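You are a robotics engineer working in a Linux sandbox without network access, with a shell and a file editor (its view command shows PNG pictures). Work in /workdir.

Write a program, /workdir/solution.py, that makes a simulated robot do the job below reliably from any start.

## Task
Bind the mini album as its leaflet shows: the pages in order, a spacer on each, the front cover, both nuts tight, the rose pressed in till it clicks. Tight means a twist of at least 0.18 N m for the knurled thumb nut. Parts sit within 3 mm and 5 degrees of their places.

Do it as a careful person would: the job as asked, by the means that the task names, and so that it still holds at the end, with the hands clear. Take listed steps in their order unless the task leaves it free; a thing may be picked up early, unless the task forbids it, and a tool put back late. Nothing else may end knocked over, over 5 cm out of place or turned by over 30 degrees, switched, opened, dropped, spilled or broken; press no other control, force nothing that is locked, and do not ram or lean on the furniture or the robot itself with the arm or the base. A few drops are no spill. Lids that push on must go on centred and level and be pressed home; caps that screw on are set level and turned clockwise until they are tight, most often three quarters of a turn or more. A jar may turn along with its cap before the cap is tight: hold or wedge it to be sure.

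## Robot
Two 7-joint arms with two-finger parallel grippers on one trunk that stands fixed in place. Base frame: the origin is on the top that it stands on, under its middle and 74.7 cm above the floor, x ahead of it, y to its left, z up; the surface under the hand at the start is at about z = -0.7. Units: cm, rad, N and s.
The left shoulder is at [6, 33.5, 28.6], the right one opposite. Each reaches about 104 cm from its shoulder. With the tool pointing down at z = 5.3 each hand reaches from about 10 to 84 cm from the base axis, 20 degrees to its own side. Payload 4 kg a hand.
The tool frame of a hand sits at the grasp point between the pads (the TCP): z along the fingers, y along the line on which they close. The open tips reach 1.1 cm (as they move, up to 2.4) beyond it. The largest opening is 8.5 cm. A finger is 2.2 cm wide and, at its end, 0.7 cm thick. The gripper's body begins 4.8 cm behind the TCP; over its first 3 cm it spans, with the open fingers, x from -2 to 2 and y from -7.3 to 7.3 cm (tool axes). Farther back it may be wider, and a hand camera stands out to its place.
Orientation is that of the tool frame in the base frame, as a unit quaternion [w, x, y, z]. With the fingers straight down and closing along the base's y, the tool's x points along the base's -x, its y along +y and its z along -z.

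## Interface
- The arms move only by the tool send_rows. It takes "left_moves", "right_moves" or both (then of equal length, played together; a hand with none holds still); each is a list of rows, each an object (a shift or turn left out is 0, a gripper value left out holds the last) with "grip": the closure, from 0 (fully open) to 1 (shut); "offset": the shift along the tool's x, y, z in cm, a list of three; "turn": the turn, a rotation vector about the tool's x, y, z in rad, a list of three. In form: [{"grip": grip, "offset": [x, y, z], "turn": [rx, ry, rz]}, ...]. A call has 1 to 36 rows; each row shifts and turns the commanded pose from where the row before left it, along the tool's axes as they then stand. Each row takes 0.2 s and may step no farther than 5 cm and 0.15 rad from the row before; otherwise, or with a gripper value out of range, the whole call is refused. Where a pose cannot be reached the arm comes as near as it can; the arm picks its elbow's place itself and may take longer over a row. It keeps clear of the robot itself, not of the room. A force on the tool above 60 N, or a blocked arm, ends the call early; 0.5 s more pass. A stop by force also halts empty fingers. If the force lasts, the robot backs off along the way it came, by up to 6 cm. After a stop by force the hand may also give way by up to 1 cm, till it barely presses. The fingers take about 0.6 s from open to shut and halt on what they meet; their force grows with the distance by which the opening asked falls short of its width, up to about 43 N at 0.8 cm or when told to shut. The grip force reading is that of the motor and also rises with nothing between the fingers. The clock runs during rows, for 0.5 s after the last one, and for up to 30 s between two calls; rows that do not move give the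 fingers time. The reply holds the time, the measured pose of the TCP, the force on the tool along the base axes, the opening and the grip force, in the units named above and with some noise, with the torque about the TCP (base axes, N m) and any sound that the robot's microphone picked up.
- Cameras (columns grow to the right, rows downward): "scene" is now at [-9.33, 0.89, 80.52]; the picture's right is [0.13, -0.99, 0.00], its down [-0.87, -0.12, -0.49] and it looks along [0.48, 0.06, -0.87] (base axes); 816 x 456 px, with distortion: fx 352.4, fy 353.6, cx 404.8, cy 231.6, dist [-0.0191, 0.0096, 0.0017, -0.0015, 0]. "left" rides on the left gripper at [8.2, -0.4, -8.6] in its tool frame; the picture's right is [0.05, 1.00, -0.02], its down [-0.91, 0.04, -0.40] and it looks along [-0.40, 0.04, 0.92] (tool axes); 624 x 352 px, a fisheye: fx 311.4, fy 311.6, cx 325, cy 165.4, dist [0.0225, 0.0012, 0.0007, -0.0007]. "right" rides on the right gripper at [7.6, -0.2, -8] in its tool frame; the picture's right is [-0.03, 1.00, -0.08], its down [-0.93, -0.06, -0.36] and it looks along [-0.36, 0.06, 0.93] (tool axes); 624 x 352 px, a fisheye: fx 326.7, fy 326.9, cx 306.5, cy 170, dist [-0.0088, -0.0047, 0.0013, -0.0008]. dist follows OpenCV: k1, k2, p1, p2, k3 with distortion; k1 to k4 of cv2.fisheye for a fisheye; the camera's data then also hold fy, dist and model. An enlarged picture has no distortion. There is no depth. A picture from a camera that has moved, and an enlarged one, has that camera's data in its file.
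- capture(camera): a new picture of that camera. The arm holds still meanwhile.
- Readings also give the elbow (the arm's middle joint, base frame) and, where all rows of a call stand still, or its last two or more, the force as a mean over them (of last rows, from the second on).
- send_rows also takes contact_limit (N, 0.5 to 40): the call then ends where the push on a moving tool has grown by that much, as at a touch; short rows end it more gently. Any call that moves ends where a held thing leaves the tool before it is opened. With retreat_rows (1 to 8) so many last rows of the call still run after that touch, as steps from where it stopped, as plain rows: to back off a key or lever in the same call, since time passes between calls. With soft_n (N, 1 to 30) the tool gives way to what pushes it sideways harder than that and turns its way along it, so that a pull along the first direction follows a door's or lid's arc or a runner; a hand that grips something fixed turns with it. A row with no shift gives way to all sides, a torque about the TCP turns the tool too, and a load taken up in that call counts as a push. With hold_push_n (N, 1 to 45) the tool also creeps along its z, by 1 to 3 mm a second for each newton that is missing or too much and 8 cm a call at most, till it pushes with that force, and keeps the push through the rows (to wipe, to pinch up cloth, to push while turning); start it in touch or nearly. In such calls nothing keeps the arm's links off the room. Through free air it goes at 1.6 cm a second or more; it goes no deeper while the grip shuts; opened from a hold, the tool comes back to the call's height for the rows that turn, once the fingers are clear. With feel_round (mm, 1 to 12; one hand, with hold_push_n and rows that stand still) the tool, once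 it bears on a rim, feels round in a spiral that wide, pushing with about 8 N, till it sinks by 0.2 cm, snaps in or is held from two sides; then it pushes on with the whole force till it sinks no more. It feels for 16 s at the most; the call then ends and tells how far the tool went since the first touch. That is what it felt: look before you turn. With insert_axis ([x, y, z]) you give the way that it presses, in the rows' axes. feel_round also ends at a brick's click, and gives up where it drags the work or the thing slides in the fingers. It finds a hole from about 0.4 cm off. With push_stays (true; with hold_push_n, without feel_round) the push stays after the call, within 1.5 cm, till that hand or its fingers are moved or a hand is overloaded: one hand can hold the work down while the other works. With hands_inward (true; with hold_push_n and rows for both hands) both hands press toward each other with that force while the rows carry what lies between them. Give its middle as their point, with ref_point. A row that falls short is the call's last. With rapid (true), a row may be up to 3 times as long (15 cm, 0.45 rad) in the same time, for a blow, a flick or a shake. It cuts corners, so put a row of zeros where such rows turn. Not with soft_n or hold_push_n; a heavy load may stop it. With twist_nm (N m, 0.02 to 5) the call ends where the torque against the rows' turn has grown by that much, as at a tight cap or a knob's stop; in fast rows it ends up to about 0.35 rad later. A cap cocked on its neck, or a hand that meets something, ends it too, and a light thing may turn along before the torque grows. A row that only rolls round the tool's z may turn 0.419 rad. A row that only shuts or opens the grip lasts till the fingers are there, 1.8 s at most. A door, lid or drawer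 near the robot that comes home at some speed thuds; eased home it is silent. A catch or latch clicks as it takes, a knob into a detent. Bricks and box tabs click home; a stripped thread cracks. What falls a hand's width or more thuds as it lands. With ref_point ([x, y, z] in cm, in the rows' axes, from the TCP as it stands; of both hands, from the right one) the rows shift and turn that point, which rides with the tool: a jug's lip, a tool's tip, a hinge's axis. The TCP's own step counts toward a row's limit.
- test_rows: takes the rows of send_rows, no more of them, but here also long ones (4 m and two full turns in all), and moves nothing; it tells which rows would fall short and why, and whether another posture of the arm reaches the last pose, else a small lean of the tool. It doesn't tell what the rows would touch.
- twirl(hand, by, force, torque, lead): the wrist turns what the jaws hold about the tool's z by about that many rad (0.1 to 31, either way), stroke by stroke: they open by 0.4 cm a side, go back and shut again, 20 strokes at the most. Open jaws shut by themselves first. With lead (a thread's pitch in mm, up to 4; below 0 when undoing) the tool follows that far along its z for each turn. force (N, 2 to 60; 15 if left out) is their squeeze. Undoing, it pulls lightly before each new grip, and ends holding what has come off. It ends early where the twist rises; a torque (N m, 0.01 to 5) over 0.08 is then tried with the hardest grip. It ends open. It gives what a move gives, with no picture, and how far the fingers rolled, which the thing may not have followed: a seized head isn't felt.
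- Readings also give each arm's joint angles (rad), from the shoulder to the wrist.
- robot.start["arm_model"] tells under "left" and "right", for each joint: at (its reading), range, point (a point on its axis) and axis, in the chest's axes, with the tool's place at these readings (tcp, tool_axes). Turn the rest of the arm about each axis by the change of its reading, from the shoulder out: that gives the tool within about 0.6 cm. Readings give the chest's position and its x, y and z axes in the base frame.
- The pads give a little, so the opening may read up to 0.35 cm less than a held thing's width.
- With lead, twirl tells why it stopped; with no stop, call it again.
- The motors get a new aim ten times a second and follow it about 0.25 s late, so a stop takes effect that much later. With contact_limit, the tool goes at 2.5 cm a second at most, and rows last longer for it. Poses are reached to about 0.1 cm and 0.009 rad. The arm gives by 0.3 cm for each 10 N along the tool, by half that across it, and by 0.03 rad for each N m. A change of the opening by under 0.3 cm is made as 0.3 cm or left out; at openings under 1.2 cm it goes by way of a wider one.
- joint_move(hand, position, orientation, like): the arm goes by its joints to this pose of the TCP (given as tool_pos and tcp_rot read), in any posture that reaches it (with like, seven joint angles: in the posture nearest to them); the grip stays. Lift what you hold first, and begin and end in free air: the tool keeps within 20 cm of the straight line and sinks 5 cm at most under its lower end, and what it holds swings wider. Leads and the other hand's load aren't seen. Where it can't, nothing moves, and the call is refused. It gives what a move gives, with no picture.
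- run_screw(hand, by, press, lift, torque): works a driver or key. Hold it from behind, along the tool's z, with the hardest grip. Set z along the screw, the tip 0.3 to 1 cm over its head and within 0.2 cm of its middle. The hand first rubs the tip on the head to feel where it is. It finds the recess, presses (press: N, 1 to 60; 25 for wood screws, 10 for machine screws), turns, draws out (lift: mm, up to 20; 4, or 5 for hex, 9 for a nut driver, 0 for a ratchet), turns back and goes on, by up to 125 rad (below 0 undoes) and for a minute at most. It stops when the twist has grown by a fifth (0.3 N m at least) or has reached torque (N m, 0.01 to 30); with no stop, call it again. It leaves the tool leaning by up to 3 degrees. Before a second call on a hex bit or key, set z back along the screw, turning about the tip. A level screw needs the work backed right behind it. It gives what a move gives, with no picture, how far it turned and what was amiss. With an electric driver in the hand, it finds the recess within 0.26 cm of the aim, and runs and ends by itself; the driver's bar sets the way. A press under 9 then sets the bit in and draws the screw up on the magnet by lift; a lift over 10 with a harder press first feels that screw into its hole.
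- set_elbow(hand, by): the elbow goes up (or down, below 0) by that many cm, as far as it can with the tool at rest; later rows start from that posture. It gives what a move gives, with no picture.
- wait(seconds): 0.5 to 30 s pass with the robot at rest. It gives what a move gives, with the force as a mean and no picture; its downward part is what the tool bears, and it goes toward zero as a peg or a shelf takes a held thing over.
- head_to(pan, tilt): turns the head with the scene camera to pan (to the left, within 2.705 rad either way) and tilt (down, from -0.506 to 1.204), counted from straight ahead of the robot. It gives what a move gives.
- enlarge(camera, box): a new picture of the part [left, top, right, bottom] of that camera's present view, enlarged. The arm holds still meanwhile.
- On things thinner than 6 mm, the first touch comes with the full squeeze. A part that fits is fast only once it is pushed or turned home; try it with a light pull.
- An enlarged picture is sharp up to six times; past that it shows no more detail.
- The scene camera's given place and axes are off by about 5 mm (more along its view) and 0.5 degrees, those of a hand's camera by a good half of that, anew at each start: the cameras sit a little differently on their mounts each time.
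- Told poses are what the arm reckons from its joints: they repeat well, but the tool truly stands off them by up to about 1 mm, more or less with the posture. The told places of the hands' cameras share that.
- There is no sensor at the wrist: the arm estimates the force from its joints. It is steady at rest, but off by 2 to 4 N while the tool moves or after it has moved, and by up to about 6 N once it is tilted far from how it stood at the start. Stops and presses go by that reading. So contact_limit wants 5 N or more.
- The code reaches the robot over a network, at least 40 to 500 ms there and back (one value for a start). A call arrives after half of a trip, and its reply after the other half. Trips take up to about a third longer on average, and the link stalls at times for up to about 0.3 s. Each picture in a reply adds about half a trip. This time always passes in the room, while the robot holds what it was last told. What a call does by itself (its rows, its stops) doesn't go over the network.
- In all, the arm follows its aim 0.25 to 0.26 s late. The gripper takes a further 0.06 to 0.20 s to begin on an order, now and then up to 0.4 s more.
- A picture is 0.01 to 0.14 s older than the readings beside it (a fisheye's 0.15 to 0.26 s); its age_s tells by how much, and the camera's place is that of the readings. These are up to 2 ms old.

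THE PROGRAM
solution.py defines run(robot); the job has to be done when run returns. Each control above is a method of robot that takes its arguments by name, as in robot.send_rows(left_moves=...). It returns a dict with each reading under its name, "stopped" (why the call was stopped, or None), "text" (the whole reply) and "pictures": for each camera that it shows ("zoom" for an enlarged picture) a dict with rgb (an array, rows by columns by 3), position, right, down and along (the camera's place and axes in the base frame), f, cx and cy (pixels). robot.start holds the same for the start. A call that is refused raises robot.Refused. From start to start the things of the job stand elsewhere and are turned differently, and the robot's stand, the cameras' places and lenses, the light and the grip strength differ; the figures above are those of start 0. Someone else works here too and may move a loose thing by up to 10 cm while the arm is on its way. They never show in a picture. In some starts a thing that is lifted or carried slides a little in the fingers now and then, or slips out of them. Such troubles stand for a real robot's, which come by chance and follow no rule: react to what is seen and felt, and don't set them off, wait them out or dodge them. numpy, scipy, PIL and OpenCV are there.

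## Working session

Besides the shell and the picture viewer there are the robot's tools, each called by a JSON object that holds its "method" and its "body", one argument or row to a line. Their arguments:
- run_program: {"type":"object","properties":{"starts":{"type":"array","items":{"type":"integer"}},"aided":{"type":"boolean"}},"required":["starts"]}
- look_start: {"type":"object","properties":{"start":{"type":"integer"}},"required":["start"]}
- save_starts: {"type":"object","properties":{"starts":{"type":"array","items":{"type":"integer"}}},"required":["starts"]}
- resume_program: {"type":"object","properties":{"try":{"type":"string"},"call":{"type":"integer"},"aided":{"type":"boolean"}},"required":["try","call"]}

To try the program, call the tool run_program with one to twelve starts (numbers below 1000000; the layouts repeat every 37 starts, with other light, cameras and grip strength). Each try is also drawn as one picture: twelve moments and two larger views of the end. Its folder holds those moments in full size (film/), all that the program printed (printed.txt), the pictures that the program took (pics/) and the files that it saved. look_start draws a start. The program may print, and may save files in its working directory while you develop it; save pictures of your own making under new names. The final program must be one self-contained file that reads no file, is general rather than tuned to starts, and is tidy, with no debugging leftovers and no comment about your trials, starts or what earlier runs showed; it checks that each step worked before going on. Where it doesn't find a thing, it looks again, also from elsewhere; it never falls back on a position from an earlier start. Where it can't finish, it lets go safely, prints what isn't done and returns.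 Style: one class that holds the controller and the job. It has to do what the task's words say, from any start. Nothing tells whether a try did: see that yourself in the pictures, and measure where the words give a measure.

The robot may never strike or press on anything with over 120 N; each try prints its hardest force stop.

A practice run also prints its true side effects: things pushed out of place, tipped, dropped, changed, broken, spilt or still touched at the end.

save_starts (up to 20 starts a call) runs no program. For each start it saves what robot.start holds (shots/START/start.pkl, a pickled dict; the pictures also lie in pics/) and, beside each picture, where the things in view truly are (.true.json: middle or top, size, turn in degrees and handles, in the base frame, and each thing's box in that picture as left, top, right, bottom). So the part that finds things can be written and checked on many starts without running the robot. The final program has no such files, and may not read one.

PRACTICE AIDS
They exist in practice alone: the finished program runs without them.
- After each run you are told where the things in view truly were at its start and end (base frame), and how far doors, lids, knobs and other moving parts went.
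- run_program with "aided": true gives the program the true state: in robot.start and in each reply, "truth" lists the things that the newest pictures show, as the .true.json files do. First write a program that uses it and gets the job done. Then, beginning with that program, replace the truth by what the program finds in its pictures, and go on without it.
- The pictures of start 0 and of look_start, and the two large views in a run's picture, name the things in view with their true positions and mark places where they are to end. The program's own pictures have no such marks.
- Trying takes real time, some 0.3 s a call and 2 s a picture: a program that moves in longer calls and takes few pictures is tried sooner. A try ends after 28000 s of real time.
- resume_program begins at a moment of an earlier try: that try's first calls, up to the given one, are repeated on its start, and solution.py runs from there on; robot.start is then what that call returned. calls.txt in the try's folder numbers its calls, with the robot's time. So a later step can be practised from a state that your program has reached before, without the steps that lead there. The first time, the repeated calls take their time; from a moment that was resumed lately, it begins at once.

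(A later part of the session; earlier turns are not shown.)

{"method": "run_program", "body": {
  "starts": [39,41,44,47,51,60],
  "aided": true
}}

```text
start 39: the program ran to its end; ended at 2433 s after 1458 calls; force stops 0; side effects: al spacer1 was dropped, not set down; picture: runs/024_start39/film.png
truly, at the start (base frame, cm): red album page middle [36.3, 43.0, 1.6], turned -101.0 degrees; spine spacer middle [36.5, -26.2, 0.8], turned 91.0 degrees; orange album page middle [46.9, 23.8, 1.6], turned -101.0 degrees; spine spacer middle [37.5, -30.5, 0.8], turned 93.0 degrees; green album page middle [39.8, -14.3, 1.6], turned -101.0 degrees; spine spacer middle [33.4, -37.5, 0.8], turned 84.0 degrees; blue album page middle [50.0, 40.5, 1.6], turned -101.0 degrees; spine spacer middle [24.3, -24.2, 0.8], turned 80.0 degrees; purple album page middle [33.2, 26.4, 1.6], turned -101.0 degrees; spine spacer middle [24.7, -29.6, 0.8], turned 74.0 degrees; album front cover middle [26.8, -11.5, 1.7], turned -107.0 degrees; knurled thumb nut middle [22.1, -34.5, 0.9], turned 133.0 degrees; knurled thumb nut middle [18.0, -32.4, 0.9], turned -134.0 degrees; resin rose middle [47.6, 11.1, 1.3], turned -101.0 degrees; light box leaflet middle [58.5, -21.0, 12.1], turned -101.0 degrees; album back cover middle [34.5, 6.4, 3.9], turned -101.0 degrees
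truly, at the end (base frame, cm): red album page middle [34.6, 6.4, 1.2], turned -101.0 degrees; spine spacer middle [35.7, 11.9, 2.4], turned 79.0 degrees; orange album page middle [34.6, 6.4, 2.2], turned -101.0 degrees; spine spacer middle [43.1, -12.9, 1.2], turned 80.0 degrees; green album page middle [34.6, 6.4, 3.3], turned -101.0 degrees; spine spacer middle [35.6, 11.8, 4.6], turned 79.0 degrees; blue album page middle [34.6, 6.4, 4.3], turned -101.0 degrees; spine spacer middle [35.7, 11.9, 1.3], turned 79.0 degrees; purple album page middle [34.6, 6.4, 5.4], turned -101.0 degrees; spine spacer middle [35.6, 11.9, 3.5], turned 79.0 degrees; album front cover middle [26.8, -11.5, 1.7], turned -107.0 degrees; knurled thumb nut middle [22.1, -34.5, 0.9], turned 133.0 degrees; knurled thumb nut middle [18.0, -32.4, 0.9], turned -134.0 degrees; resin rose middle [47.6, 11.1, 1.3], turned -101.0 degrees
Trying again: the red page has slipped out of the fingers.
Trying again: the spacer has slipped out of the fingers.
Trying again: the spacer isn't where it was seen.
Trying again: the spacer has slipped out of the fingers.
Trying again: the spacer has slipped out of the fingers.
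Trying again: no spacer is to be seen within reach.
Trying again: no spacer is to be seen within reach.
Trying again: no spacer is to be seen within reach.
Trying again: no spacer is to be seen within reach.
Trying again: no spacer is to be seen within reach.
Trying again: no spacer is to be seen within reach.
Trying again: no spacer is to be seen within reach.
Trying again: no spacer is to be seen within reach.
Trying again: no spacer is to be seen within reach.
Trying again: no spacer is to be seen within reach.
Trying again: no spacer is to be seen within reach.
GIVING UP no spacer is to be seen within reach

start 41: the program ran to its end; ended at 2155 s after 1353 calls; force stops 0; side effects: none; picture: runs/024_start41/film.png
truly, at the start (base frame, cm): red album page middle [19.8, 31.2, 1.3], turned -83.0 degrees; spine spacer middle [42.4, -31.1, 0.5], turned 98.0 degrees; orange album page middle [35.4, 16.5, 1.3], turned -83.0 degrees; spine spacer middle [42.7, -36.8, 0.5], turned 103.0 degrees; green album page middle [40.0, -21.0, 1.3], turned -83.0 degrees; spine spacer middle [42.8, -42.0, 0.5], turned -73.0 degrees; blue album page middle [33.3, 32.9, 1.3], turned -83.0 degrees; spine spacer middle [27.0, -34.9, 0.5], turned 108.0 degrees; purple album page middle [21.9, 14.8, 1.3], turned -83.0 degrees; spine spacer middle [27.6, -40.6, 0.5], turned 105.0 degrees; album front cover middle [26.7, -23.5, 1.4], turned -83.0 degrees; knurled thumb nut middle [32.2, -44.5, 0.6], turned -61.0 degrees; knurled thumb nut middle [27.8, -44.6, 0.6], turned -34.0 degrees; resin rose middle [39.7, 4.8, 1.0], turned -83.0 degrees; album back cover middle [29.0, -3.4, 3.6], turned -83.0 degrees; album work board middle [31.0, -3.1, 0.1],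 turned -83.0 degrees
truly, at the end (base frame, cm): red album page middle [29.1, -3.3, 0.9], turned -83.0 degrees; spine spacer middle [28.4, 2.1, 2.1], turned 97.0 degrees; orange album page middle [29.1, -3.4, 1.9], turned -83.0 degrees; spine spacer middle [28.4, 2.1, 3.2], turned 97.0 degrees; green album page middle [29.1, -3.4, 2.9], turned -83.0 degrees; spine spacer middle [28.4, 2.0, 4.2], turned 97.0 degrees; blue album page middle [29.1, -3.4, 3.9], turned -83.0 degrees; spine spacer middle [28.4, 2.0, 1.0], turned 97.0 degrees; purple album page middle [29.1, -3.4, 5.0], turned -83.0 degrees; spine spacer middle [28.4, 2.1, 5.3], turned 97.0 degrees; album front cover middle [29.1, -3.4, 6.2], turned -83.0 degrees; knurled thumb nut middle [32.0, -5.5, 6.3], turned 12.0 degrees; knurled thumb nut middle [27.8, -44.6, 0.6], turned -34.0 degrees; resin rose middle [39.7, 4.8, 1.0], turned -83.0 degrees
Trying again: the red page has slipped out of the fingers.
Trying again: the red page has slipped out of the fingers.
Trying again: the orange page has slipped out of the fingers.
Trying again: the orange page has slipped out of the fingers.
Trying again: no orange page is to be seen within reach.
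Trying again: the spacer has slipped out of the fingers.
Trying again: the green page has slipped out of the fingers.
Trying again: the spacer has slipped out of the fingers.
Trying again: the spacer has slipped out of the fingers.
Trying again: the spacer has slipped out of the fingers.
Trying again: the nut has slipped out of the fingers.
Trying again: the nut has slipped out of the fingers.
Trying again: no front cover is to be seen within reach.
Trying again: no front cover is to be seen within reach.
Trying again: no front cover is to be seen within reach.
Trying again: no front cover is to be seen within reach.
Trying again: no front cover is to be seen within reach.
Trying again: no front cover is to be seen within reach.
Trying again: no front cover is to be seen within reach.
Trying again: no front cover is to be seen within reach.
Trying again: no front cover is to be seen within reach.
GIVING UP no front cover is to be seen within reach

start 44: the program ran to its end; ended at 2042 s after 1321 calls; force stops 0; side effects: none; picture: runs/024_start44/film.png
truly, at the start (base frame, cm): red album page middle [17.8, 49.9, 1.7], turned -78.0 degrees; spine spacer middle [45.2, -11.1, 0.8], turned 95.0 degrees; orange album page middle [35.0, 36.5, 1.7], turned -78.0 degrees; spine spacer middle [47.0, -19.5, 0.8], turned 89.0 degrees; green album page middle [43.2, -1.1, 1.7], turned -78.0 degrees; spine spacer middle [48.4, -25.0, 0.8], turned -85.0 degrees; blue album page middle [31.3, 52.9, 1.7], turned -78.0 degrees; spine spacer middle [33.2, -15.9, 0.8], turned 94.0 degrees; purple album page middle [21.4, 33.5, 1.7], turned -78.0 degrees; spine spacer middle [33.5, -21.0, 0.8], turned 102.0 degrees; album front cover middle [30.5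, -4.2, 1.8], turned -85.0 degrees; knurled thumb nut middle [36.4, -23.9, 1.0], turned 149.0 degrees; knurled thumb nut middle [31.7, -28.0, 1.0], turned -65.0 degrees; resin rose middle [40.5, 25.1, 1.4], turned -78.0 degrees; album leaflet middle [53.5, 43.9, 13.8], turned -78.0 degrees; light box leaflet middle [63.1, -0.1, 13.8], turned -78.0 degrees
truly, at the end (base frame, cm): red album page middle [30.4, 15.9, 1.3], turned -78.0 degrees; spine spacer middle [29.2, 21.3, 1.4], turned 102.0 degrees; orange album page middle [30.4, 16.0, 2.3], turned -78.0 degrees; spine spacer middle [29.2, 21.4, 3.6], turned 102.0 degrees; green album page middle [30.3, 16.0, 3.3], turned -78.0 degrees; spine spacer middle [29.2, 21.4, 4.6], turned 102.0 degrees; blue album page middle [30.4, 16.0, 4.4], turned -78.0 degrees; spine spacer middle [35.8, 18.4, 2.4], turned 93.0 degrees; purple album page middle [26.5, 26.1, 4.4], turned -71.0 degrees; spine spacer middle [29.2, 21.4, 2.5], turned 102.0 degrees; album front cover middle [30.4, -4.0, 1.8], turned -85.0 degrees; knurled thumb nut middle [36.3, -23.7, 1.0], turned 149.0 degrees; knurled thumb nut middle [31.7, -27.8, 1.0], turned -65.0 degrees; resin rose middle [40.5, 25.3, 1.4], turned -78.0 degrees
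Trying again: the spacer has slipped out of the fingers.
Trying again: the green page doesn't sit in the fingers as it should.
Trying again: the green page doesn't go onto the posts.
Trying again: the spacer has slipped out of the fingers.
Trying again: the blue page has slipped out of the fingers.
Trying again: the spacer has slipped out of the fingers.
Trying again: the purple page has slipped out of the fingers.
Trying again: no purple page is to be seen within reach.
Trying again: no purple page is to be seen within reach.
Trying again: no purple page is to be seen within reach.
Trying again: no purple page is to be seen within reach.
Trying again: no purple page is to be seen within reach.
Trying again: no purple page is to be seen within reach.
Trying again: no purple page is to be seen within reach.
Trying again: no purple page is to be seen within reach.
Trying again: no purple page is to be seen within reach.
Trying again: no purple page is to be seen within reach.
GIVING UP no purple page is to be seen within reach

start 47: the program ran to its end; ended at 1211 s after 781 calls; force stops 0; side effects: none; picture: runs/024_start47/film.png
truly, at the start (base frame, cm): red album page middle [19.2, 49.0, 1.9], turned -80.0 degrees; spine spacer middle [41.7, -12.3, 1.1], turned 105.0 degrees; orange album page middle [34.7, 35.6, 1.9], turned -80.0 degrees; spine spacer middle [45.5, -15.4, 1.1], turned 101.0 degrees; green album page middle [40.7, -0.1, 1.9], turned -80.0 degrees; spine spacer middle [42.3, -20.8, 1.1], turned 100.0 degrees; blue album page middle [32.1, 51.2, 1.9], turned -80.0 degrees; spine spacer middle [29.7, -13.3, 1.1], turned -77.0 degrees; purple album page middle [21.9, 33.5, 1.9], turned -80.0 degrees; spine spacer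 middle [31.7, -18.9, 1.1], turned 97.0 degrees; album front cover middle [27.5, -4.1, 2.0], turned -76.0 degrees; knurled thumb nut middle [33.2, -22.5, 1.3], turned -8.0 degrees; knurled thumb nut middle [29.0, -23.0, 1.3], turned -5.0 degrees; resin rose middle [39.3, 24.6, 1.6], turned -80.0 degrees; light box leaflet middle [61.2, -1.1, 12.5], turned -80.0 degrees; album leaflet middle [53.1, 40.8, 12.5], turned -82.0 degrees
truly, at the end (base frame, cm): red album page middle [29.4, 16.4, 1.5], turned -81.0 degrees; spine spacer middle [41.7, -12.3, 1.1], turned 105.0 degrees; orange album page middle [33.4, 23.2, 5.0], turned -81.0 degrees; spine spacer middle [45.5, -15.4, 1.1], turned 101.0 degrees; green album page middle [40.7, -0.1, 1.9], turned -80.0 degrees; spine spacer middle [42.3, -20.8, 1.1], turned 100.0 degrees; blue album page middle [32.1, 51.2, 1.9], turned -80.0 degrees; spine spacer middle [28.5, 21.5, 1.6], turned -80.0 degrees; purple album page middle [21.9, 33.5, 1.9], turned -81.0 degrees; spine spacer middle [31.7, -18.9, 1.1], turned 97.0 degrees; album front cover middle [27.5, -4.1, 2.0], turned -76.0 degrees; knurled thumb nut middle [33.2, -22.5, 1.3], turned -8.0 degrees; knurled thumb nut middle [29.0, -23.0, 1.3], turned -5.0 degrees; resin rose middle [39.3, 24.6, 1.6], turned -80.0 degrees
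Trying again: the red page has slipped out of the fingers.
Trying again: the orange page has slipped out of the fingers.
Trying again: no orange page is to be seen within reach.
Trying again: no orange page is to be seen within reach.
Trying again: no orange page is to be seen within reach.
Trying again: no orange page is to be seen within reach.
Trying again: no orange page is to be seen within reach.
Trying again: no orange page is to be seen within reach.
Trying again: no orange page is to be seen within reach.
Trying again: no orange page is to be seen within reach.
Trying again: no orange page is to be seen within reach.
Trying again: no orange page is to be seen within reach.
GIVING UP no orange page is to be seen within reach

start 51: the program ran to its end; ended at 1441 s after 784 calls; force stops 0; side effects: none; picture: runs/024_start51/film.png
truly, at the start (base frame, cm): red album page middle [24.4, 27.4, 1.3], turned -79.0 degrees; spine spacer middle [51.5, -32.5, 0.5], turned 100.0 degrees; orange album page middle [40.8, 13.9, 1.3], turned -79.0 degrees; spine spacer middle [53.4, -38.7, 0.5], turned 108.0 degrees; green album page middle [48.2, -23.1, 1.3], turned -79.0 degrees; spine spacer middle [54.1, -45.0, 0.5], turned -83.0 degrees; blue album page middle [37.7, 30.0, 1.3], turned -79.0 degrees; spine spacer middle [37.1, -37.2, 0.5], turned 101.0 degrees; purple album page middle [27.5, 11.3, 1.4], turned -79.0 degrees; spine spacer middle [37.0, -44.3, 0.5], turned 106.0 degrees; album front cover middle [34.9, -25.8, 1.4], turned -79.0 degrees; knurled thumb nut middle [40.6, -47.4, 0.6], turned -111.0 degrees; knurled thumb nut middle [36.5, -49.6, 0.6], turned -139.0 degrees; resin rose middle [46.0, 2.6, 1.0], turned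 -79.0 degrees; album back cover middle [35.9, -6.3, 3.6], turned -79.0 degrees; album work board middle [37.8, -5.9, 0.1], turned -79.0 degrees
truly, at the end (base frame, cm): red album page middle [35.9, -6.3, 0.9], turned -79.0 degrees; spine spacer middle [34.9, -1.0, 1.0], turned 101.0 degrees; orange album page middle [38.4, -0.1, 7.5], turned -84.0 degrees; spine spacer middle [53.4, -38.7, 0.5], turned 108.0 degrees; green album page middle [48.2, -23.1, 1.3], turned -79.0 degrees; spine spacer middle [54.1, -45.0, 0.5], turned -83.0 degrees; blue album page middle [37.7, 30.0, 1.3], turned -79.0 degrees; spine spacer middle [37.1, -37.2, 0.5], turned 101.0 degrees; purple album page middle [27.5, 11.3, 1.4], turned -79.0 degrees; spine spacer middle [37.0, -44.3, 0.5], turned 106.0 degrees; album front cover middle [34.9, -25.8, 1.4], turned -79.0 degrees; knurled thumb nut middle [40.6, -47.4, 0.6], turned -111.0 degrees; knurled thumb nut middle [36.5, -49.6, 0.6], turned -139.0 degrees; resin rose middle [46.0, 2.6, 1.0], turned -79.0 degrees
Trying again: the spacer has slipped out of the fingers.
Trying again: the orange page has slipped out of the fingers.
Trying again: the orange page has slipped out of the fingers.
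Trying again: no orange page is to be seen within reach.
Trying again: no orange page is to be seen within reach.
Trying again: no orange page is to be seen within reach.
Trying again: no orange page is to be seen within reach.
Trying again: no orange page is to be seen within reach.
Trying again: no orange page is to be seen within reach.
Trying again: no orange page is to be seen within reach.
Trying again: no orange page is to be seen within reach.
Trying again: no orange page is to be seen within reach.
GIVING UP no orange page is to be seen within reach

start 60: the program ran to its end; ended at 696 s after 467 calls; force stops 0; side effects: none; picture: runs/024_start60/film.png
truly, at the start (base frame, cm): red album page middle [26.3, 31.8, 1.1], turned -84.0 degrees; spine spacer middle [46.3, -31.9, 0.3], turned -95.0 degrees; orange album page middle [41.0, 17.2, 1.1], turned -84.0 degrees; spine spacer middle [46.3, -36.8, 0.3], turned 103.0 degrees; green album page middle [44.6, -19.3, 1.1], turned -84.0 degrees; spine spacer middle [47.6, -40.5, 0.3], turned -70.0 degrees; blue album page middle [39.4, 33.1, 1.1], turned -84.0 degrees; spine spacer middle [31.8, -32.3, 0.3], turned 95.0 degrees; purple album page middle [27.9, 15.9, 1.1], turned -84.0 degrees; spine spacer middle [34.1, -37.5, 0.3], turned 104.0 degrees; album front cover middle [31.7, -19.6, 1.2], turned -81.0 degrees; knurled thumb nut middle [36.4, -40.6, 0.4], turned 85.0 degrees; knurled thumb nut middle [26.9, -45.1, 0.4], turned 107.0 degrees; resin rose middle [45.0, 5.8, 0.8], turned -84.0 degrees; album leaflet middle [59.7, 22.5, 11.9], turned -83.0 degrees; album work board middle [36.2, -1.7, -0.1], turned -84.0 degrees
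truly, at the end (base frame, cm): red album page middle [34.4, -1.9, 0.7], turned -84.0 degrees; spine spacer middle [42.6, -16.2, 1.3], turned -85.0 degrees; orange album page middle [34.3, -1.9, 1.7], turned -85.0 degrees; spine spacer middle [46.3, -36.8, 0.3], turned 103.0 degrees; green album page middle [41.2, -19.1, 1.1], turned -85.0 degrees; spine spacer middle [47.6, -40.5, 0.3], turned -70.0 degrees; blue album page middle [39.4, 33.1, 1.1], turned -84.0 degrees; spine spacer middle [33.8, 3.3, 0.8], turned 96.0 degrees; purple album page middle [27.9, 15.9, 1.1], turned -84.0 degrees; spine spacer middle [33.9, 3.4, 1.9], turned 96.0 degrees; album front cover middle [29.1, -19.8, 1.2], turned -83.0 degrees; knurled thumb nut middle [36.4, -40.6, 0.4], turned 85.0 degrees; knurled thumb nut middle [26.9, -45.1, 0.4], turned 107.0 degrees; resin rose middle [45.0, 5.8, 0.8], turned -84.0 degrees
Trying again: the red page has slipped out of the fingers.
Trying again: the spacer is no longer where it was.
Trying again: the spacer has slipped out of the fingers.
Trying again: the fingers didn't get the green page.
Trying again: the fingers didn't get the green page.
Trying again: the fingers met something above the green page.
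Trying again: the fingers didn't get the green page.
Trying again: the fingers didn't get the green page.
Trying again: the fingers didn't get the green page.
Trying again: the fingers didn't get the green page.
Trying again: the fingers didn't get the green page.
Trying again: the fingers met something above the green page.
Trying again: the fingers didn't get the green page.
Trying again: the green page has slipped out of the fingers.
GIVING UP the fingers didn't get the green page
```

```bash
cd /workdir && ls && ls runs | tail -5 && wc -l src/*.py && cat dev/mk.py
```

```text
dev
pics
runs
shots
solution.py
src
start0
024_start41
024_start44
024_start47
024_start51
024_start60
   84 src/a_geom.py
  117 src/b_arm.py
   73 src/c_see.py
  186 src/d_draw.py
  199 src/e_find.py
  757 src/f_job.py
 1416 total
import sys,glob,base64,re
src=''.join(open(f).read() for f in sorted(glob.glob('/workdir/src/[a-z]_*.py')))
if len(sys.argv)>1:
    st='None'
    if len(sys.argv)>2: st=repr((int(re.findall(r'state_(\d+)',sys.argv[2])[0]),base64.b64encode(open(sys.argv[2],'rb').read())))
    src+=open('/workdir/dev/hook.py').read()+'STATE = '+st+'\n'+open(sys.argv[1]).read()
open('/workdir/solution.py','w').write(src); compile(src,'solution.py','exec')
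```

```bash
cd /workdir && cat src/f_job.py | head -520
```

```text
# ---------------------------------------------------------------- the job

PARKED = (0.2, 0, 0, 1.25, 0, 1.7)      # the first six joints of an arm that is out of the way
CLEAR_HEIGHT = 9.0                      # fingertips this far above the back cover carry a part over the posts
LEAFLET_FOOT, LEAFLET_LEAN, LEAFLET_TOP = 17.0, 0.32, 29.0
SIDE_WALLS, BACK_WALL = 57.5, 38.0
ELBOW_ROOM = 28.0                       # an arm turns its hand freely from this far off its shoulder on
STROKE = 5.0                            # how far the hand turns a nut with one grip
TIGHT = 0.28                            # the twist that a nut has to withstand: 0.18 N m and a margin
FIRM = 48.0                             # the hardest push on the rose
HOVER = 0.35                            # from this far above, a part is lowered onto the posts or into the bezel
HANGING = 0.27                          # a part that is seen this far above its seat may have caught on a post
NUDGES = 0.04 * np.array([(0, 0), (0, 0), (1, 0), (-1, 0), (0, 1), (0, -1)])
ATTEMPTS = 12


class Trouble(Exception):
    """A step didn't work out."""


class AlbumBinder:
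    def __init__(self, robot):
        self.robot = robot
        self.now = dict(robot.start)
        chest = frame(self.now["chest position"])
        chest[:3, :3] = np.array(self.now["chest axes"]).T
        self.chains = {hand: arm_chain(self.now["arm_model"][hand], chest) for hand in HANDS}
        self.lenses = {camera: view_of(picture) for camera, picture in self.now["pictures"].items()}
        self.mounts = {hand: inverse(self.tool(hand)) @ self.lenses[hand].told for hand in HANDS}
        self.corrections = {camera: np.eye(4) for camera in self.lenses}
        self.whites = {camera: lens.white for camera, lens in self.lenses.items()}
        self.hand = None        # the hand at work; the other one is parked
        self.aim = None         # its commanded pose
        self.load = None        # what it holds
        self.bench = frame()    # the middle of the back cover
        self.albums = {}        # the back cover's pose as each hand reckons it
        self.scale = 1.035
        self.offered = set()    # the seats to which a part has been brought
        self.laid = {}          # the names of the parts that are in the album, by their seats
        self.vacated = []       # the places of the bench where spacers lay
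        self.last_seen = None   # where the part of the present step last was
        self.attempted = []     # the hands and poses with which it has been reached for
        self.clicked = False    # whether it has been heard to click

    # ------------------------------------------------------------ readings and pictures

    def call(self, control, **arguments):
        try:
            reply = getattr(self.robot, control)(**arguments)
        except self.robot.Refused as refusal:
            raise Trouble(f"{control} was refused: {refusal}") from refusal
        self.now.update(reply)
        self.clicked |= bool(re.search("heard:.*(snap|click)", reply["text"]))
        return reply

    def tool(self, hand=None):
        hand = hand or self.hand
        turn = Rotation.from_quat(np.roll(self.now[f"{hand}_tcp_rot"], -1)).as_rotvec()
        return frame(self.now[f"{hand}_tool_pos"], turn)

    def joints(self, hand=None):
        return np.array(self.now[f"{hand or self.hand}_joint angles"])

    def opening(self):
        return self.now[f"{self.hand}_width"]

    def seat_pose(self, seat, hand=None):
        return self.albums[hand or self.hand or HANDS[1]] @ frame(self.scale * np.array(seat))

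    def look(self, camera, plane, half):
        """An enlarged picture of the patch that spans 'half' about a pose."""
        lens = self.lenses[camera]
        if camera in HANDS:
            self.call("wait", seconds=0.5)
            lens.pose = self.tool(camera) @ self.mounts[camera]
        half = np.broadcast_to(half, 2)
        pixels = project(lens, apply(plane, [(*(half * signs), 0) for signs in product((-1, 0, 1), repeat=2)]))
        size = np.array(lens.rgb.shape[1::-1])
        low = np.clip(pixels.min(0), 0, size - 40)
        box = [int(value) for value in (*low, *np.clip(pixels.max(0), low + 40, size))]
        picture = self.call("enlarge", camera=camera, box=box)["pictures"]["zoom"]
        view = view_of(picture, self.corrections[camera], self.whites[camera])
        if camera in HANDS:
            view.hidden = behind_fingers(view, self.tool(), self.opening())
        return view

    def turn_head(self, point):
        x, y, z = point - self.lenses["scene"].pose[:3, 3]
        self.call("head_to", pan=float(np.arctan2(y, x)), tilt=float(min(1.2, np.arctan2(-z, np.hypot(x, y)))))
        self.lenses["scene"] = view_of(self.call("capture", camera="scene")["pictures"]["scene"])

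    # ------------------------------------------------------------ moving

    def stack_height(self):
        return self.scale * max((seat[2] for seat, name in self.laid.items() if name != "nut"), default=0)

    def from_album(self, points):
        """How far points are from the stack of pages."""
        x, y, z = np.moveaxis(apply(inverse(self.bench), points), -1, 0)
        half = self.scale * BACK.half
        return length(np.stack([np.abs(x) - half[0], np.abs(y) - half[1], z - self.stack_height()], -1).clip(0))

    def clearance(self, hand):
        """A measure of how far that arm's balls are from the room and the rest of the robot."""
        other = self.chains[other_hand(hand)]
        fixed = [*TRUNK_BALLS, *np.column_stack([forward(other, [*PARKED, 0])[1][0], BALL_RADII]),
                 *((*chain.points[1, :2], z, 6.5) for chain in self.chains.values() for z in (4, 12, 20, 29))]
        fixed += [(*apply(album, self.scale * (hole + (0, 0, POST_HEIGHT))), 0)
                  for hole in HOLES for album in self.albums.values()]
        fixed, to_bench = np.array(fixed), inverse(self.bench)

        def gaps(balls):
            x, y, z = np.moveaxis(apply(to_bench, balls), -1, 0)
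            leaflets = np.maximum((LEAFLET_FOOT - x) * np.cos(LEAFLET_LEAN) + z * np.sin(LEAFLET_LEAN), z - LEAFLET_TOP)
            robot = (cdist(balls.reshape(-1, 3), fixed[:, :3]) - fixed[:, 3]).min(1).reshape(x.shape)
            room = [SIDE_WALLS - np.abs(y), BACK_WALL - x, z - 1, leaflets, self.from_album(balls), robot]
            return np.min(room, 0) - BALL_RADII

        return gaps

    def cleared(self, pose):
        """The tool's pose raised, if need be, till it can pass over everything on the bench."""
        return raised(pose, max(0, self.bench[2, 3] + CLEAR_HEIGHT - apply(pose, (0, 0, FINGERTIP))[2]))

    def postures(self, hand, poses):
        """For each pose, two postures from which the tool can come down on it, and their strain."""
        chain, gaps = self.chains[hand], self.clearance(hand)
        seeds = [seed for pose in poses for seed in first_guesses(chain, pose)]
        lows, highs = np.repeat(poses, 2, 0), np.repeat([self.cleared(pose) for pose in poses], 2, 0)
        low, low_strain = solve_postures(chain, lows, seeds, gaps)
        risen, risen_strain = solve_postures(chain, highs, low, gaps, 8, steered=False)
        high, high_strain = solve_postures(chain, highs, low, gaps, 8)
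        sunk_strain = solve_postures(chain, lows, high, gaps, 8, steered=False)[1]
        strains = np.array([low_strain + risen_strain, high_strain + sunk_strain]) / 2
        return np.where(strains.argmin(0)[:, None], high, risen).reshape(-1, 2, 7), strains.min(0).reshape(-1, 2)

    def route(self, start, goal, depth=3):
        """Postures by which the arm gets from one to another, touching nothing and keeping its height."""
        chain, gaps = self.chains[self.hand], self.clearance(self.hand)
        path = np.linspace(start, goal, 21)
        tools, balls = forward(chain, path)
        tips = tools[:, :3, 3] + FINGERTIP * tools[:, :3, 2]
        room = gaps(balls).min(1)
        ends = tips[[0, -1], 2]
        free = room.min() > min(2, room[0] - 0.4, room[-1] - 0.4)
        high = tips[:, 2].min() > min(*ends, self.bench[2, 3] + CLEAR_HEIGHT) - 0.6
        if free and high and (depth == 0 or tips[:, 2].max() < ends.max() + 3):
            return [goal]
        if depth == 0:
            return None
        straight = frame((tips[0] + tips[-1]) / 2 - tips[10]) @ tools[10]
        detours = sorted(product((0, 6, -6, 12, -12), (0, 6, -6), (0, 5, 12)), key=length)
        vias, strain = solve_postures(chain, [frame(detour) @ straight for detour in detours],
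                                      [path[10]] * len(detours), gaps, 15)
        cost = strain + length(detours)
        for via in vias[[i for i in np.argsort(cost)[:3] if np.isfinite(cost[i])]]:
            first = self.route(start, via, depth - 1)
            second = first and self.route(via, goal, depth - 1)
            if second:
                return first + second
        return [goal] if free and high else None

    def swing(self, joints, pose=None):
        pose = forward(self.chains[self.hand], joints)[0][0] if pose is None else pose
        reply = self.call("joint_move", hand=self.hand, position=pose[:3, 3].tolist(), like=list(map(float, joints)),
                          orientation=np.roll(Rotation.from_matrix(pose[:3, :3]).as_quat(), 1).tolist())
        self.arrived(reply, pose)
        if reply["stopped"]:
            raise Trouble(f"the {self.hand} arm was stopped: {reply['stopped']}")

    def arrived(self, reply, pose):
        self.aim = self.tool() if reply["stopped"] else pose
        if self.load and self.opening() < self.load.width - 0.6:
            name, self.load, self.last_seen = self.load.name, None, self.tool()[:3, 3]
            raise Trouble(f"the {name} has slipped out of the fingers")

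    def travel(self, hand, joints, pose=None):
        if hand != self.hand:
            self.park()
            self.hand = hand
        route = self.route(self.joints(), np.array(joints))
        if not route:
            raise Trouble(f"the {hand} arm has no free way")
        for via in route[:-1]:
            self.swing(via)
        self.swing(joints, pose)

    def park(self):
        if self.hand:
            self.travel(self.hand, [*PARKED, np.clip(self.joints()[6], -2.5, 2.5)])
            self.hand = None

    def go_over(self, poses, hands=HANDS):
        """Brings a hand over the pose that is easiest to reach, and gives that pose."""
        choices = []
        for hand in hands:
            joints, strain = self.postures(hand, poses)
            cost = strain + 2 * np.abs(joints - self.joints(hand)).max(-1)
            best = np.unravel_index(cost.argmin(), cost.shape)
            choices.append((cost[best], hand, joints[best], poses[best[0]]))
        cost, hand, joints, pose = min(choices, key=lambda choice: choice[0])
        if not np.isfinite(cost):
            raise Trouble("a place is out of reach")
        self.travel(hand, joints, self.cleared(pose))
        return pose

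    def reach_over(self, point, sides):
        """Brings a hand, if it can the one at work, over a point of the album; gives the tool's pose on that point."""
        first = self.hand or HANDS[1]
        for hand in (first, other_hand(first)):
            poses = [self.seat_pose(point, hand) @ hand_pose((0, 0, 0), side) for side in sides]
            if np.isfinite(self.postures(hand, poses)[1]).any():
                break
        return self.go_over(poses, [hand])

    def play(self, rows, **options):
        return self.call("send_rows", **{f"{self.hand}_moves": rows}, **options)

    def slide(self, pose, step=2.0, **options):
        """Moves the tool in a straight line; tells whether it went all the way."""
        turn = turn_of(inverse(self.aim) @ pose)
        count = int(np.clip(np.ceil(max(apart(self.aim, pose) / step, length(turn) / 0.1)), 1, 36))
        shift = (pose - self.aim)[:3, 3] / count
        shifts = [shift @ (self.aim @ frame(turn=turn * i / count))[:3, :3] for i in range(count)]
        reply = self.play(rows_of(shifts, [turn / count] * count), **options)
        self.arrived(reply, pose)
        return not reply["stopped"]

    def roll(self, opening, angle):
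        """Sets the fingers and turns the tool about its axis, following the thread; gives how far it turned."""
        count = int(abs(angle) / 0.41) + 1
        shift, turn = np.array([0, 0, angle * PITCH / (2 * np.pi)]), np.array([0, 0, angle])
        reply = self.play([grip_row(opening), *rows_of([shift / count] * count, [turn / count] * count)])
        if reply["stopped"]:
            angle = angle / 2 + yaw_of(inverse(self.aim @ yawed(angle / 2)) @ self.tool())
        self.arrived(reply, self.aim @ frame(shift, turn))
        return angle

    def lower(self, depth, limit=7):
        """Lowers the tool by that much or till it bears on something; gives by how much it fell short."""
        goal = raised(self.aim, -depth)
        for attempt in range(5):
            height = self.aim[2, 3]
            if self.slide(goal, min(0.4, 0.1 + apart(self.aim, goal) / 12), contact_limit=limit):
                break
            if attempt and self.aim[2, 3] > height - 0.1 or self.aim[2, 3] < goal[2, 3] + 0.15:
                break
        return self.aim[2, 3] - goal[2, 3]

    def push(self, force):
        """Presses down harder and harder, till it clicks or that force is reached, and eases off again."""
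        for _ in range(12):
            if not self.slide(raised(self.aim, -0.2)) or self.clicked or self.now[f"{self.hand}_ft_force"][2] > force:
                break
        self.slide(self.tool(), 0.5)

    def open_to(self, opening):
        self.play([grip_row(opening)])

    # ------------------------------------------------------------ getting to know the bench

    def find_album(self):
        for self.hand in HANDS:
            self.swing([*PARKED, np.clip(self.joints()[6], -2.5, 2.5)])
        self.hand = None
        for x, y in product((33, 50), (0, 25, -25)):
            patch = frame((x, y, 0.5))
            self.turn_head(patch[:3, 3])
            view = self.look("scene", patch, (17, 27))
            guess = patch @ frame(-BACK.middle)
            for album, *_ in find(view, "back cover", guess, self.scale, (13, 22), 0.6, (2, 3, 0.003, 0.1)):
                eye = view.pose[:3, 3]
                ratio = (eye[2] - patch[2, 3]) / (eye[2] - album[2, 3])
                self.whites["scene"] = paper_white(view, album, self.scale)
                self.scale *= ratio
                album = frame(eye + ratio * (album[:3, 3] - eye), (0, 0, yaw_of(album)))
                self.albums = dict.fromkeys(HANDS, album)
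                self.bench = album @ frame(self.scale * BACK.middle)
                return
        raise Trouble("the back cover isn't to be seen")

    def read_leaflet(self):
        for side in (24, -24, 12, 36, 0):
            foot = self.bench @ frame((LEAFLET_FOOT + 1.3, side, -1), (0, LEAFLET_LEAN - np.pi / 2, 0))
            sheet = foot @ frame((20, 0, 0))
            self.turn_head(sheet[:3, 3])
            order = page_order(self.look("scene", sheet, (12, 28)), sheet)
            if order:
                self.turn_head(self.bench[:3, 3])
                return order
        raise Trouble("the leaflet can't be read")

    def calibrate(self):
        """Looks at the back cover's dotted paper from all round with each hand."""
        stations = [(-1.2, 0, 0, 0, 10), (0, 0, 2, 6, 12), (0, 0, -3, -6, 12), (0, 0, -5, 3, 18),
                    (0, 0, 4, -3, 18), (0, 0.3, 0, 0, 9.5), (0, -0.25, 0, 0, 10), (1.2, 0, 0, 0, 10)]
        sightings = {hand: [] for hand in HANDS}
        for hand in HANDS:
            towards = self.bench[:3, 3] - self.chains[hand].points[1]
            side = np.arctan2(towards[1], towards[0]) + 1.3
            for turn, lean, x, y, z in stations:
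                tips = self.bench[:3, 3] + apply(yawed(side + turn), (x - z * np.tan(lean), y, z))
                try:
                    self.go_over([hand_pose(tips, side + turn, lean)], [hand])
                except Trouble:
                    continue
                view = self.look(hand, self.bench, 9.5)
                found = find(view, "back cover", self.albums[hand], self.scale, 3, 0.05, (1, 1, 0.03, 0.05))
                sightings[hand] += [(view, seen.pose) for seen in found]
            if len(sightings[hand]) < 5:
                raise Trouble(f"the {hand} hand's camera doesn't make out the back cover")
            self.whites[hand] = np.mean([paper_white(view, pose, self.scale) for view, pose in sightings[hand]], 0)
        corrections, self.albums, self.scale = calibration(sightings, self.scale)
        self.corrections.update(corrections)
        self.albums = {hand: frame(album[:3, 3], (0, 0, yaw_of(album))) for hand, album in self.albums.items()}
        self.bench = self.seat_pose(BACK.middle)

    def survey(self):
        """Finds the album and sets the cameras right; gives the order of the pages."""
        self.park()
        self.find_album()
        order = self.read_leaflet()
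        self.calibrate()
        return order

    # ------------------------------------------------------------ fetching a part

    def lying(self, kind, x, y):
        """The pose of a part that lies at that place of the bench."""
        height = kind.thickness - BACK.thickness + (0.7 if kind.card else 0)
        return self.bench @ frame((x, y, self.scale * height)) @ frame(-self.scale * kind.middle)

    def search(self, name):
        """Yields lists of such things as they seem to lie about: as the head sees them, then the hands.

        One that may have fallen is sought on and near the album first, where it would be in the way."""
        kind = THINGS[name][0]
        most, play = (1 if kind.card else 5), (1, 1, 0.01 if kind.round else 0.05, 0.1)
        side = 30 if kind is PAGE else -30
        first, spots = (-10, side), list(product((-10, 6), (-44, -22, 0, 22, 44)))
        sides = (0, side, -side) if kind is ROSE or self.last_seen is not None else (side, 0, -side)
        areas = [(self.lying(kind, -2, y), np.array([21, 24])) for y in sides]
        if self.last_seen is not None:
            areas.insert(0, (raised(self.lying(kind, 0, 0), self.stack_height()), 8))
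            first = np.minimum(apply(inverse(self.bench), self.last_seen)[:2], (8, np.inf))
            spots.append(first)
        self.park()
        found = []
        for guess, reach in areas:
            view = self.look("scene", guess @ frame(self.scale * kind.middle), np.maximum(reach + 1.5, 16))
            found += find_on_any_face(view, name, guess, self.scale, reach, np.pi, play, most)
            yield distinct(seen for seen in found if seen.name == name)
        yield sorted(found, key=lambda seen: -seen.share)
        for x, y in sorted(spots, key=lambda spot: length(np.subtract(spot, first))):
            middle = apply(self.bench, (x, y, 0))
            try:
                self.go_over([hand_pose(middle, side, lean) @ frame((0, 0, -20))
                              for side in np.arange(8) * np.pi / 4 for lean in (0, -0.3)])
            except Trouble:
                continue
            self.open_to(FULL_OPENING)
            view = self.look(self.hand, frame(middle), 17)
            yield find_on_any_face(view, name, self.lying(kind, x, y), self.scale, 15, np.pi, play, most)

    def plan_grasp(self, sightings, seat):
        """The easiest way to take one of these things and set it on its seat, or to turn it over; or None."""
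        name, poses = sightings[0].name, [seen.pose for seen in sightings]
        kind = THINGS[name][0]
        count = 8 if kind.tipped else 4 if kind is NUT else max(1, kind.symmetry)
        turns = np.arange(count) * 2 * np.pi / count
        ways = np.array([apart(pose, self.bench) for pose in poses])
        spot, cramped = self.turning_place(kind, turns) if kind.tipped else (None, np.zeros(count))
        best = SimpleNamespace(cost=np.inf)
        for (drawback, grasp, parting), hand in product(grasps(kind, self.scale), HANDS):
            if drawback > best.cost:
                break
            place = spot if kind.tipped else self.seat_pose(seat, hand)
            goals = [place @ yawed(turn) @ parting for turn in turns]
            joints, strain = self.postures(hand, [pose @ grasp for pose in poses] + goals)
            picks, places = np.split(joints.reshape(-1, 7), [2 * len(poses)])
            pick_cost, place_cost = np.split(strain.ravel(), [2 * len(poses)])
            pick_cost += np.repeat([self.misgiving(hand, pose @ grasp) for pose in poses], 2)
            pick_cost += np.repeat(0.5 * (ways - ways.min()), 2) + np.abs(picks - self.joints(hand)).max(1)
            place_cost += np.repeat(cramped, 2)
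            cost = drawback + pick_cost[:, None] + place_cost + 2 * np.abs(picks[:, None] - places).max(2)
            i, j = np.unravel_index(cost.argmin(), cost.shape)
            if cost[i, j] < best.cost:
                best = SimpleNamespace(cost=cost[i, j], name=name, hand=hand, grasp=grasp, pose=poses[i // 2],
                                       joints=picks[i], turn=turns[j // 2], place=place, goal=goals[j // 2])
        return best if np.isfinite(best.cost) else None

    def turning_place(self, kind, turns):
        """The roomiest free place to turn a part over, and a cost for leaning in on it from each side."""
        places = [self.lying(kind, x, y) for x, y in self.vacated]
        poses = [place @ hand_pose((0, 0, 0), turn, 1.0) for place in places for turn in turns]
        strain = np.min([self.postures(hand, poses)[1] for hand in HANDS], (0, 2)).clip(0, 50).reshape(-1, len(turns))
        best = strain.sum(1).argmin()
        return places[best], strain[best] - strain[best].min()

    def misgiving(self, hand, tool):
        """A cost for a grasp that brushes the album, or is like those that have come to nothing in this step."""
        brushing = (FINGER_BALLS[:, 3] - self.from_album(apply(tool, FINGER_BALLS[:, :3]))).clip(0).max()
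        return 100 * brushing + sum(3 * (hand == hand_before) + 4 * (tool[:3, 1] @ before[:3, 1]) ** 4
                                    for hand_before, before in self.attempted if apart(tool, before) < 1.8)

    def look_at(self, name, guess, swing, play, needed=LIKELY):
        """The thing of that name if the hand's camera sees it at about that pose, else None."""
        kind = THINGS[name][0]
        view = self.look(self.hand, guess @ frame(self.scale * kind.middle), self.scale * kind.half + 1)
        return next(iter(find(view, name, guess, self.scale, 1, swing, play, 1, needed)), None)

    def look_around(self, name, guess):
        """The thing of that name, on any face, that the hand's camera sees nearest to the guess, or None."""
        kind = THINGS[name][0]
        view = self.look(self.hand, guess @ frame(self.scale * kind.middle), self.scale * kind.half + 3)
        play, needed = ((1, 1, 0.005, 0.1), 0.6) if kind.round else ((1, 1, 0.05, 0.1), SURE)
        found = find_on_any_face(view, name, guess, self.scale, 3, 0.2, play, 2 - kind.card, needed)
        return min(found, key=lambda seen: apart(seen.pose, guess), default=None)

    def whereabouts(self, name, ruled_out):
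        """Sightings of such things away from the places ruled out: the upright ones, else one that isn't."""
        for found in self.search(name):
            found = [seen for seen in found if not over_any(seen.pose, ruled_out)]
            if found:
                return [seen for seen in found if seen.name == name] or found[:1]
        raise Trouble(f"no {name} is to be seen within reach")

    def approach(self, name, seat, seen):
        """Brings a hand over a thing of that name that isn't yet in the album; gives the plan of the grasp."""
        in_album = [self.seat_pose(place) for place, other in self.laid.items() if other == name]
        mistaken = []
        for _ in range(10):
            sightings = [seen] if seen else self.whereabouts(name, in_album + mistaken)
            plan, seen = self.plan_grasp(sightings, seat), None
            if plan is None:
                mistaken += [sighting.pose for sighting in sightings]
                continue
            self.attempted.append((plan.hand, plan.pose @ plan.grasp))
            self.travel(plan.hand, plan.joints, self.cleared(plan.pose @ plan.grasp))
            self.open_to(FULL_OPENING)
            seen = self.look_around(plan.name, plan.pose)
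            if not seen or over_any(seen.pose, in_album):
                mistaken.append(plan.pose)
                seen = None
            elif (seen.name == plan.name and apart(seen.pose, plan.pose) < 2
                  and seen.pose[:3, 0] @ plan.pose[:3, 0] > 0.9):
                plan.pose = seen.pose
                return plan
        raise Trouble(f"the {name} isn't where it was seen")

    def pick_up(self, plan):
        name, kind = plan.name, THINGS[plan.name][0]
        width = self.scale * kind.width
        self.last_seen = apply(plan.pose, self.scale * kind.middle)
        self.open_to(width + (1.4 if kind.card else 0.8))
        self.slide(raised(plan.pose @ plan.grasp, 2))
        play = (0.5, 0.1, 0.005 if kind.round else 0.05, 0.1 if kind.symmetry else 0.001)
        seen = self.look_at(name, plan.pose, 0.1, play)
        if not seen:
            raise Trouble(f"the {name} is no longer where it was")
        pose = levelled(seen.pose, self.scale * kind.grip) if tilt_of(seen.pose) < 0.03 else seen.pose
        self.slide(raised(pose @ plan.grasp, 1.2))
        short = self.lower(1.2, 6)
        if short > 0.25:
            raise Trouble(f"the fingers met something above the {name}")
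        if short > 0:
            self.slide(raised(self.aim, 0.1))
        self.open_to(0)
        if abs(self.opening() - width) > (1.2 if kind is PAGE else 0.5):
            raise Trouble(f"the fingers didn't get the {name}")
        self.load = SimpleNamespace(name=name, kind=kind, width=self.opening(), hold=inverse(self.tool()) @ pose,
                                    home=self.aim, turn=plan.turn)
        self.slide(self.cleared(self.aim), 1.0)

    def put_down(self, tool):
        self.go_over([tool], [self.hand])
        self.lower((self.aim - tool)[2, 3] + 0.05, 6)
        self.release()

    def fetch(self, name, seat, seen=None):
        """Picks up a thing of that name; one that lies on another face is first turned over, a quarter at a time."""
        for _ in range(6):
            plan = self.approach(name, seat, seen)
            if name == "spacer" and self.last_seen is None:
                self.vacated.append((inverse(self.bench) @ plan.pose)[:2, 3])
            self.pick_up(plan)
            if plan.name == name:
                return
            self.put_down(plan.goal)
            self.open_to(FULL_OPENING)
            seen = self.look_around(name, plan.place)
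        raise Trouble(f"the {name} doesn't come to lie the right way up")

    # ------------------------------------------------------------ putting a part in

    def look_at_load(self):
        """Takes note of how the load sits in the fingers; gives the share of its drawing that shows."""
        load = self.load
        play = (0.3, 0.15, 0.08, 0.1) if load.kind.symmetry else (0.3, 0.02, 0.01, 0.001)
        seen = self.look_at(load.name, self.tool() @ load.hold, 0.4, play)
        if not seen:
            return 0.0
        load.hold = inverse(self.tool()) @ seen.pose
        return seen.share

    def line_up(self, goal):
        """Brings the load just above a pose; gives the share of its drawing that shows there."""
        self.slide(raised(goal, 1.2) @ inverse(self.load.hold), 1.0)
        share = self.look_at_load()
        if not share:
            raise Trouble(f"the {self.load.name} doesn't sit in the fingers as it should")
        self.slide(raised(goal, HOVER) @ inverse(self.load.hold))
        return share

    def carry_beside(self, goal):
        """Brings the load above and a little beyond its goal, so that the camera sees both."""
        over = raised(goal, 1.5) @ inverse(self.load.hold)
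        camera = over[:3, 0] * (1, 1, 0) / length(over[:2, 0])
        aside = -3 * camera - bool(self.load.kind.symmetry) * 3 * abs(camera @ self.bench[:3, 0]) * self.bench[:3, 1]
        self.go_over([frame(aside) @ over], [self.hand])
```

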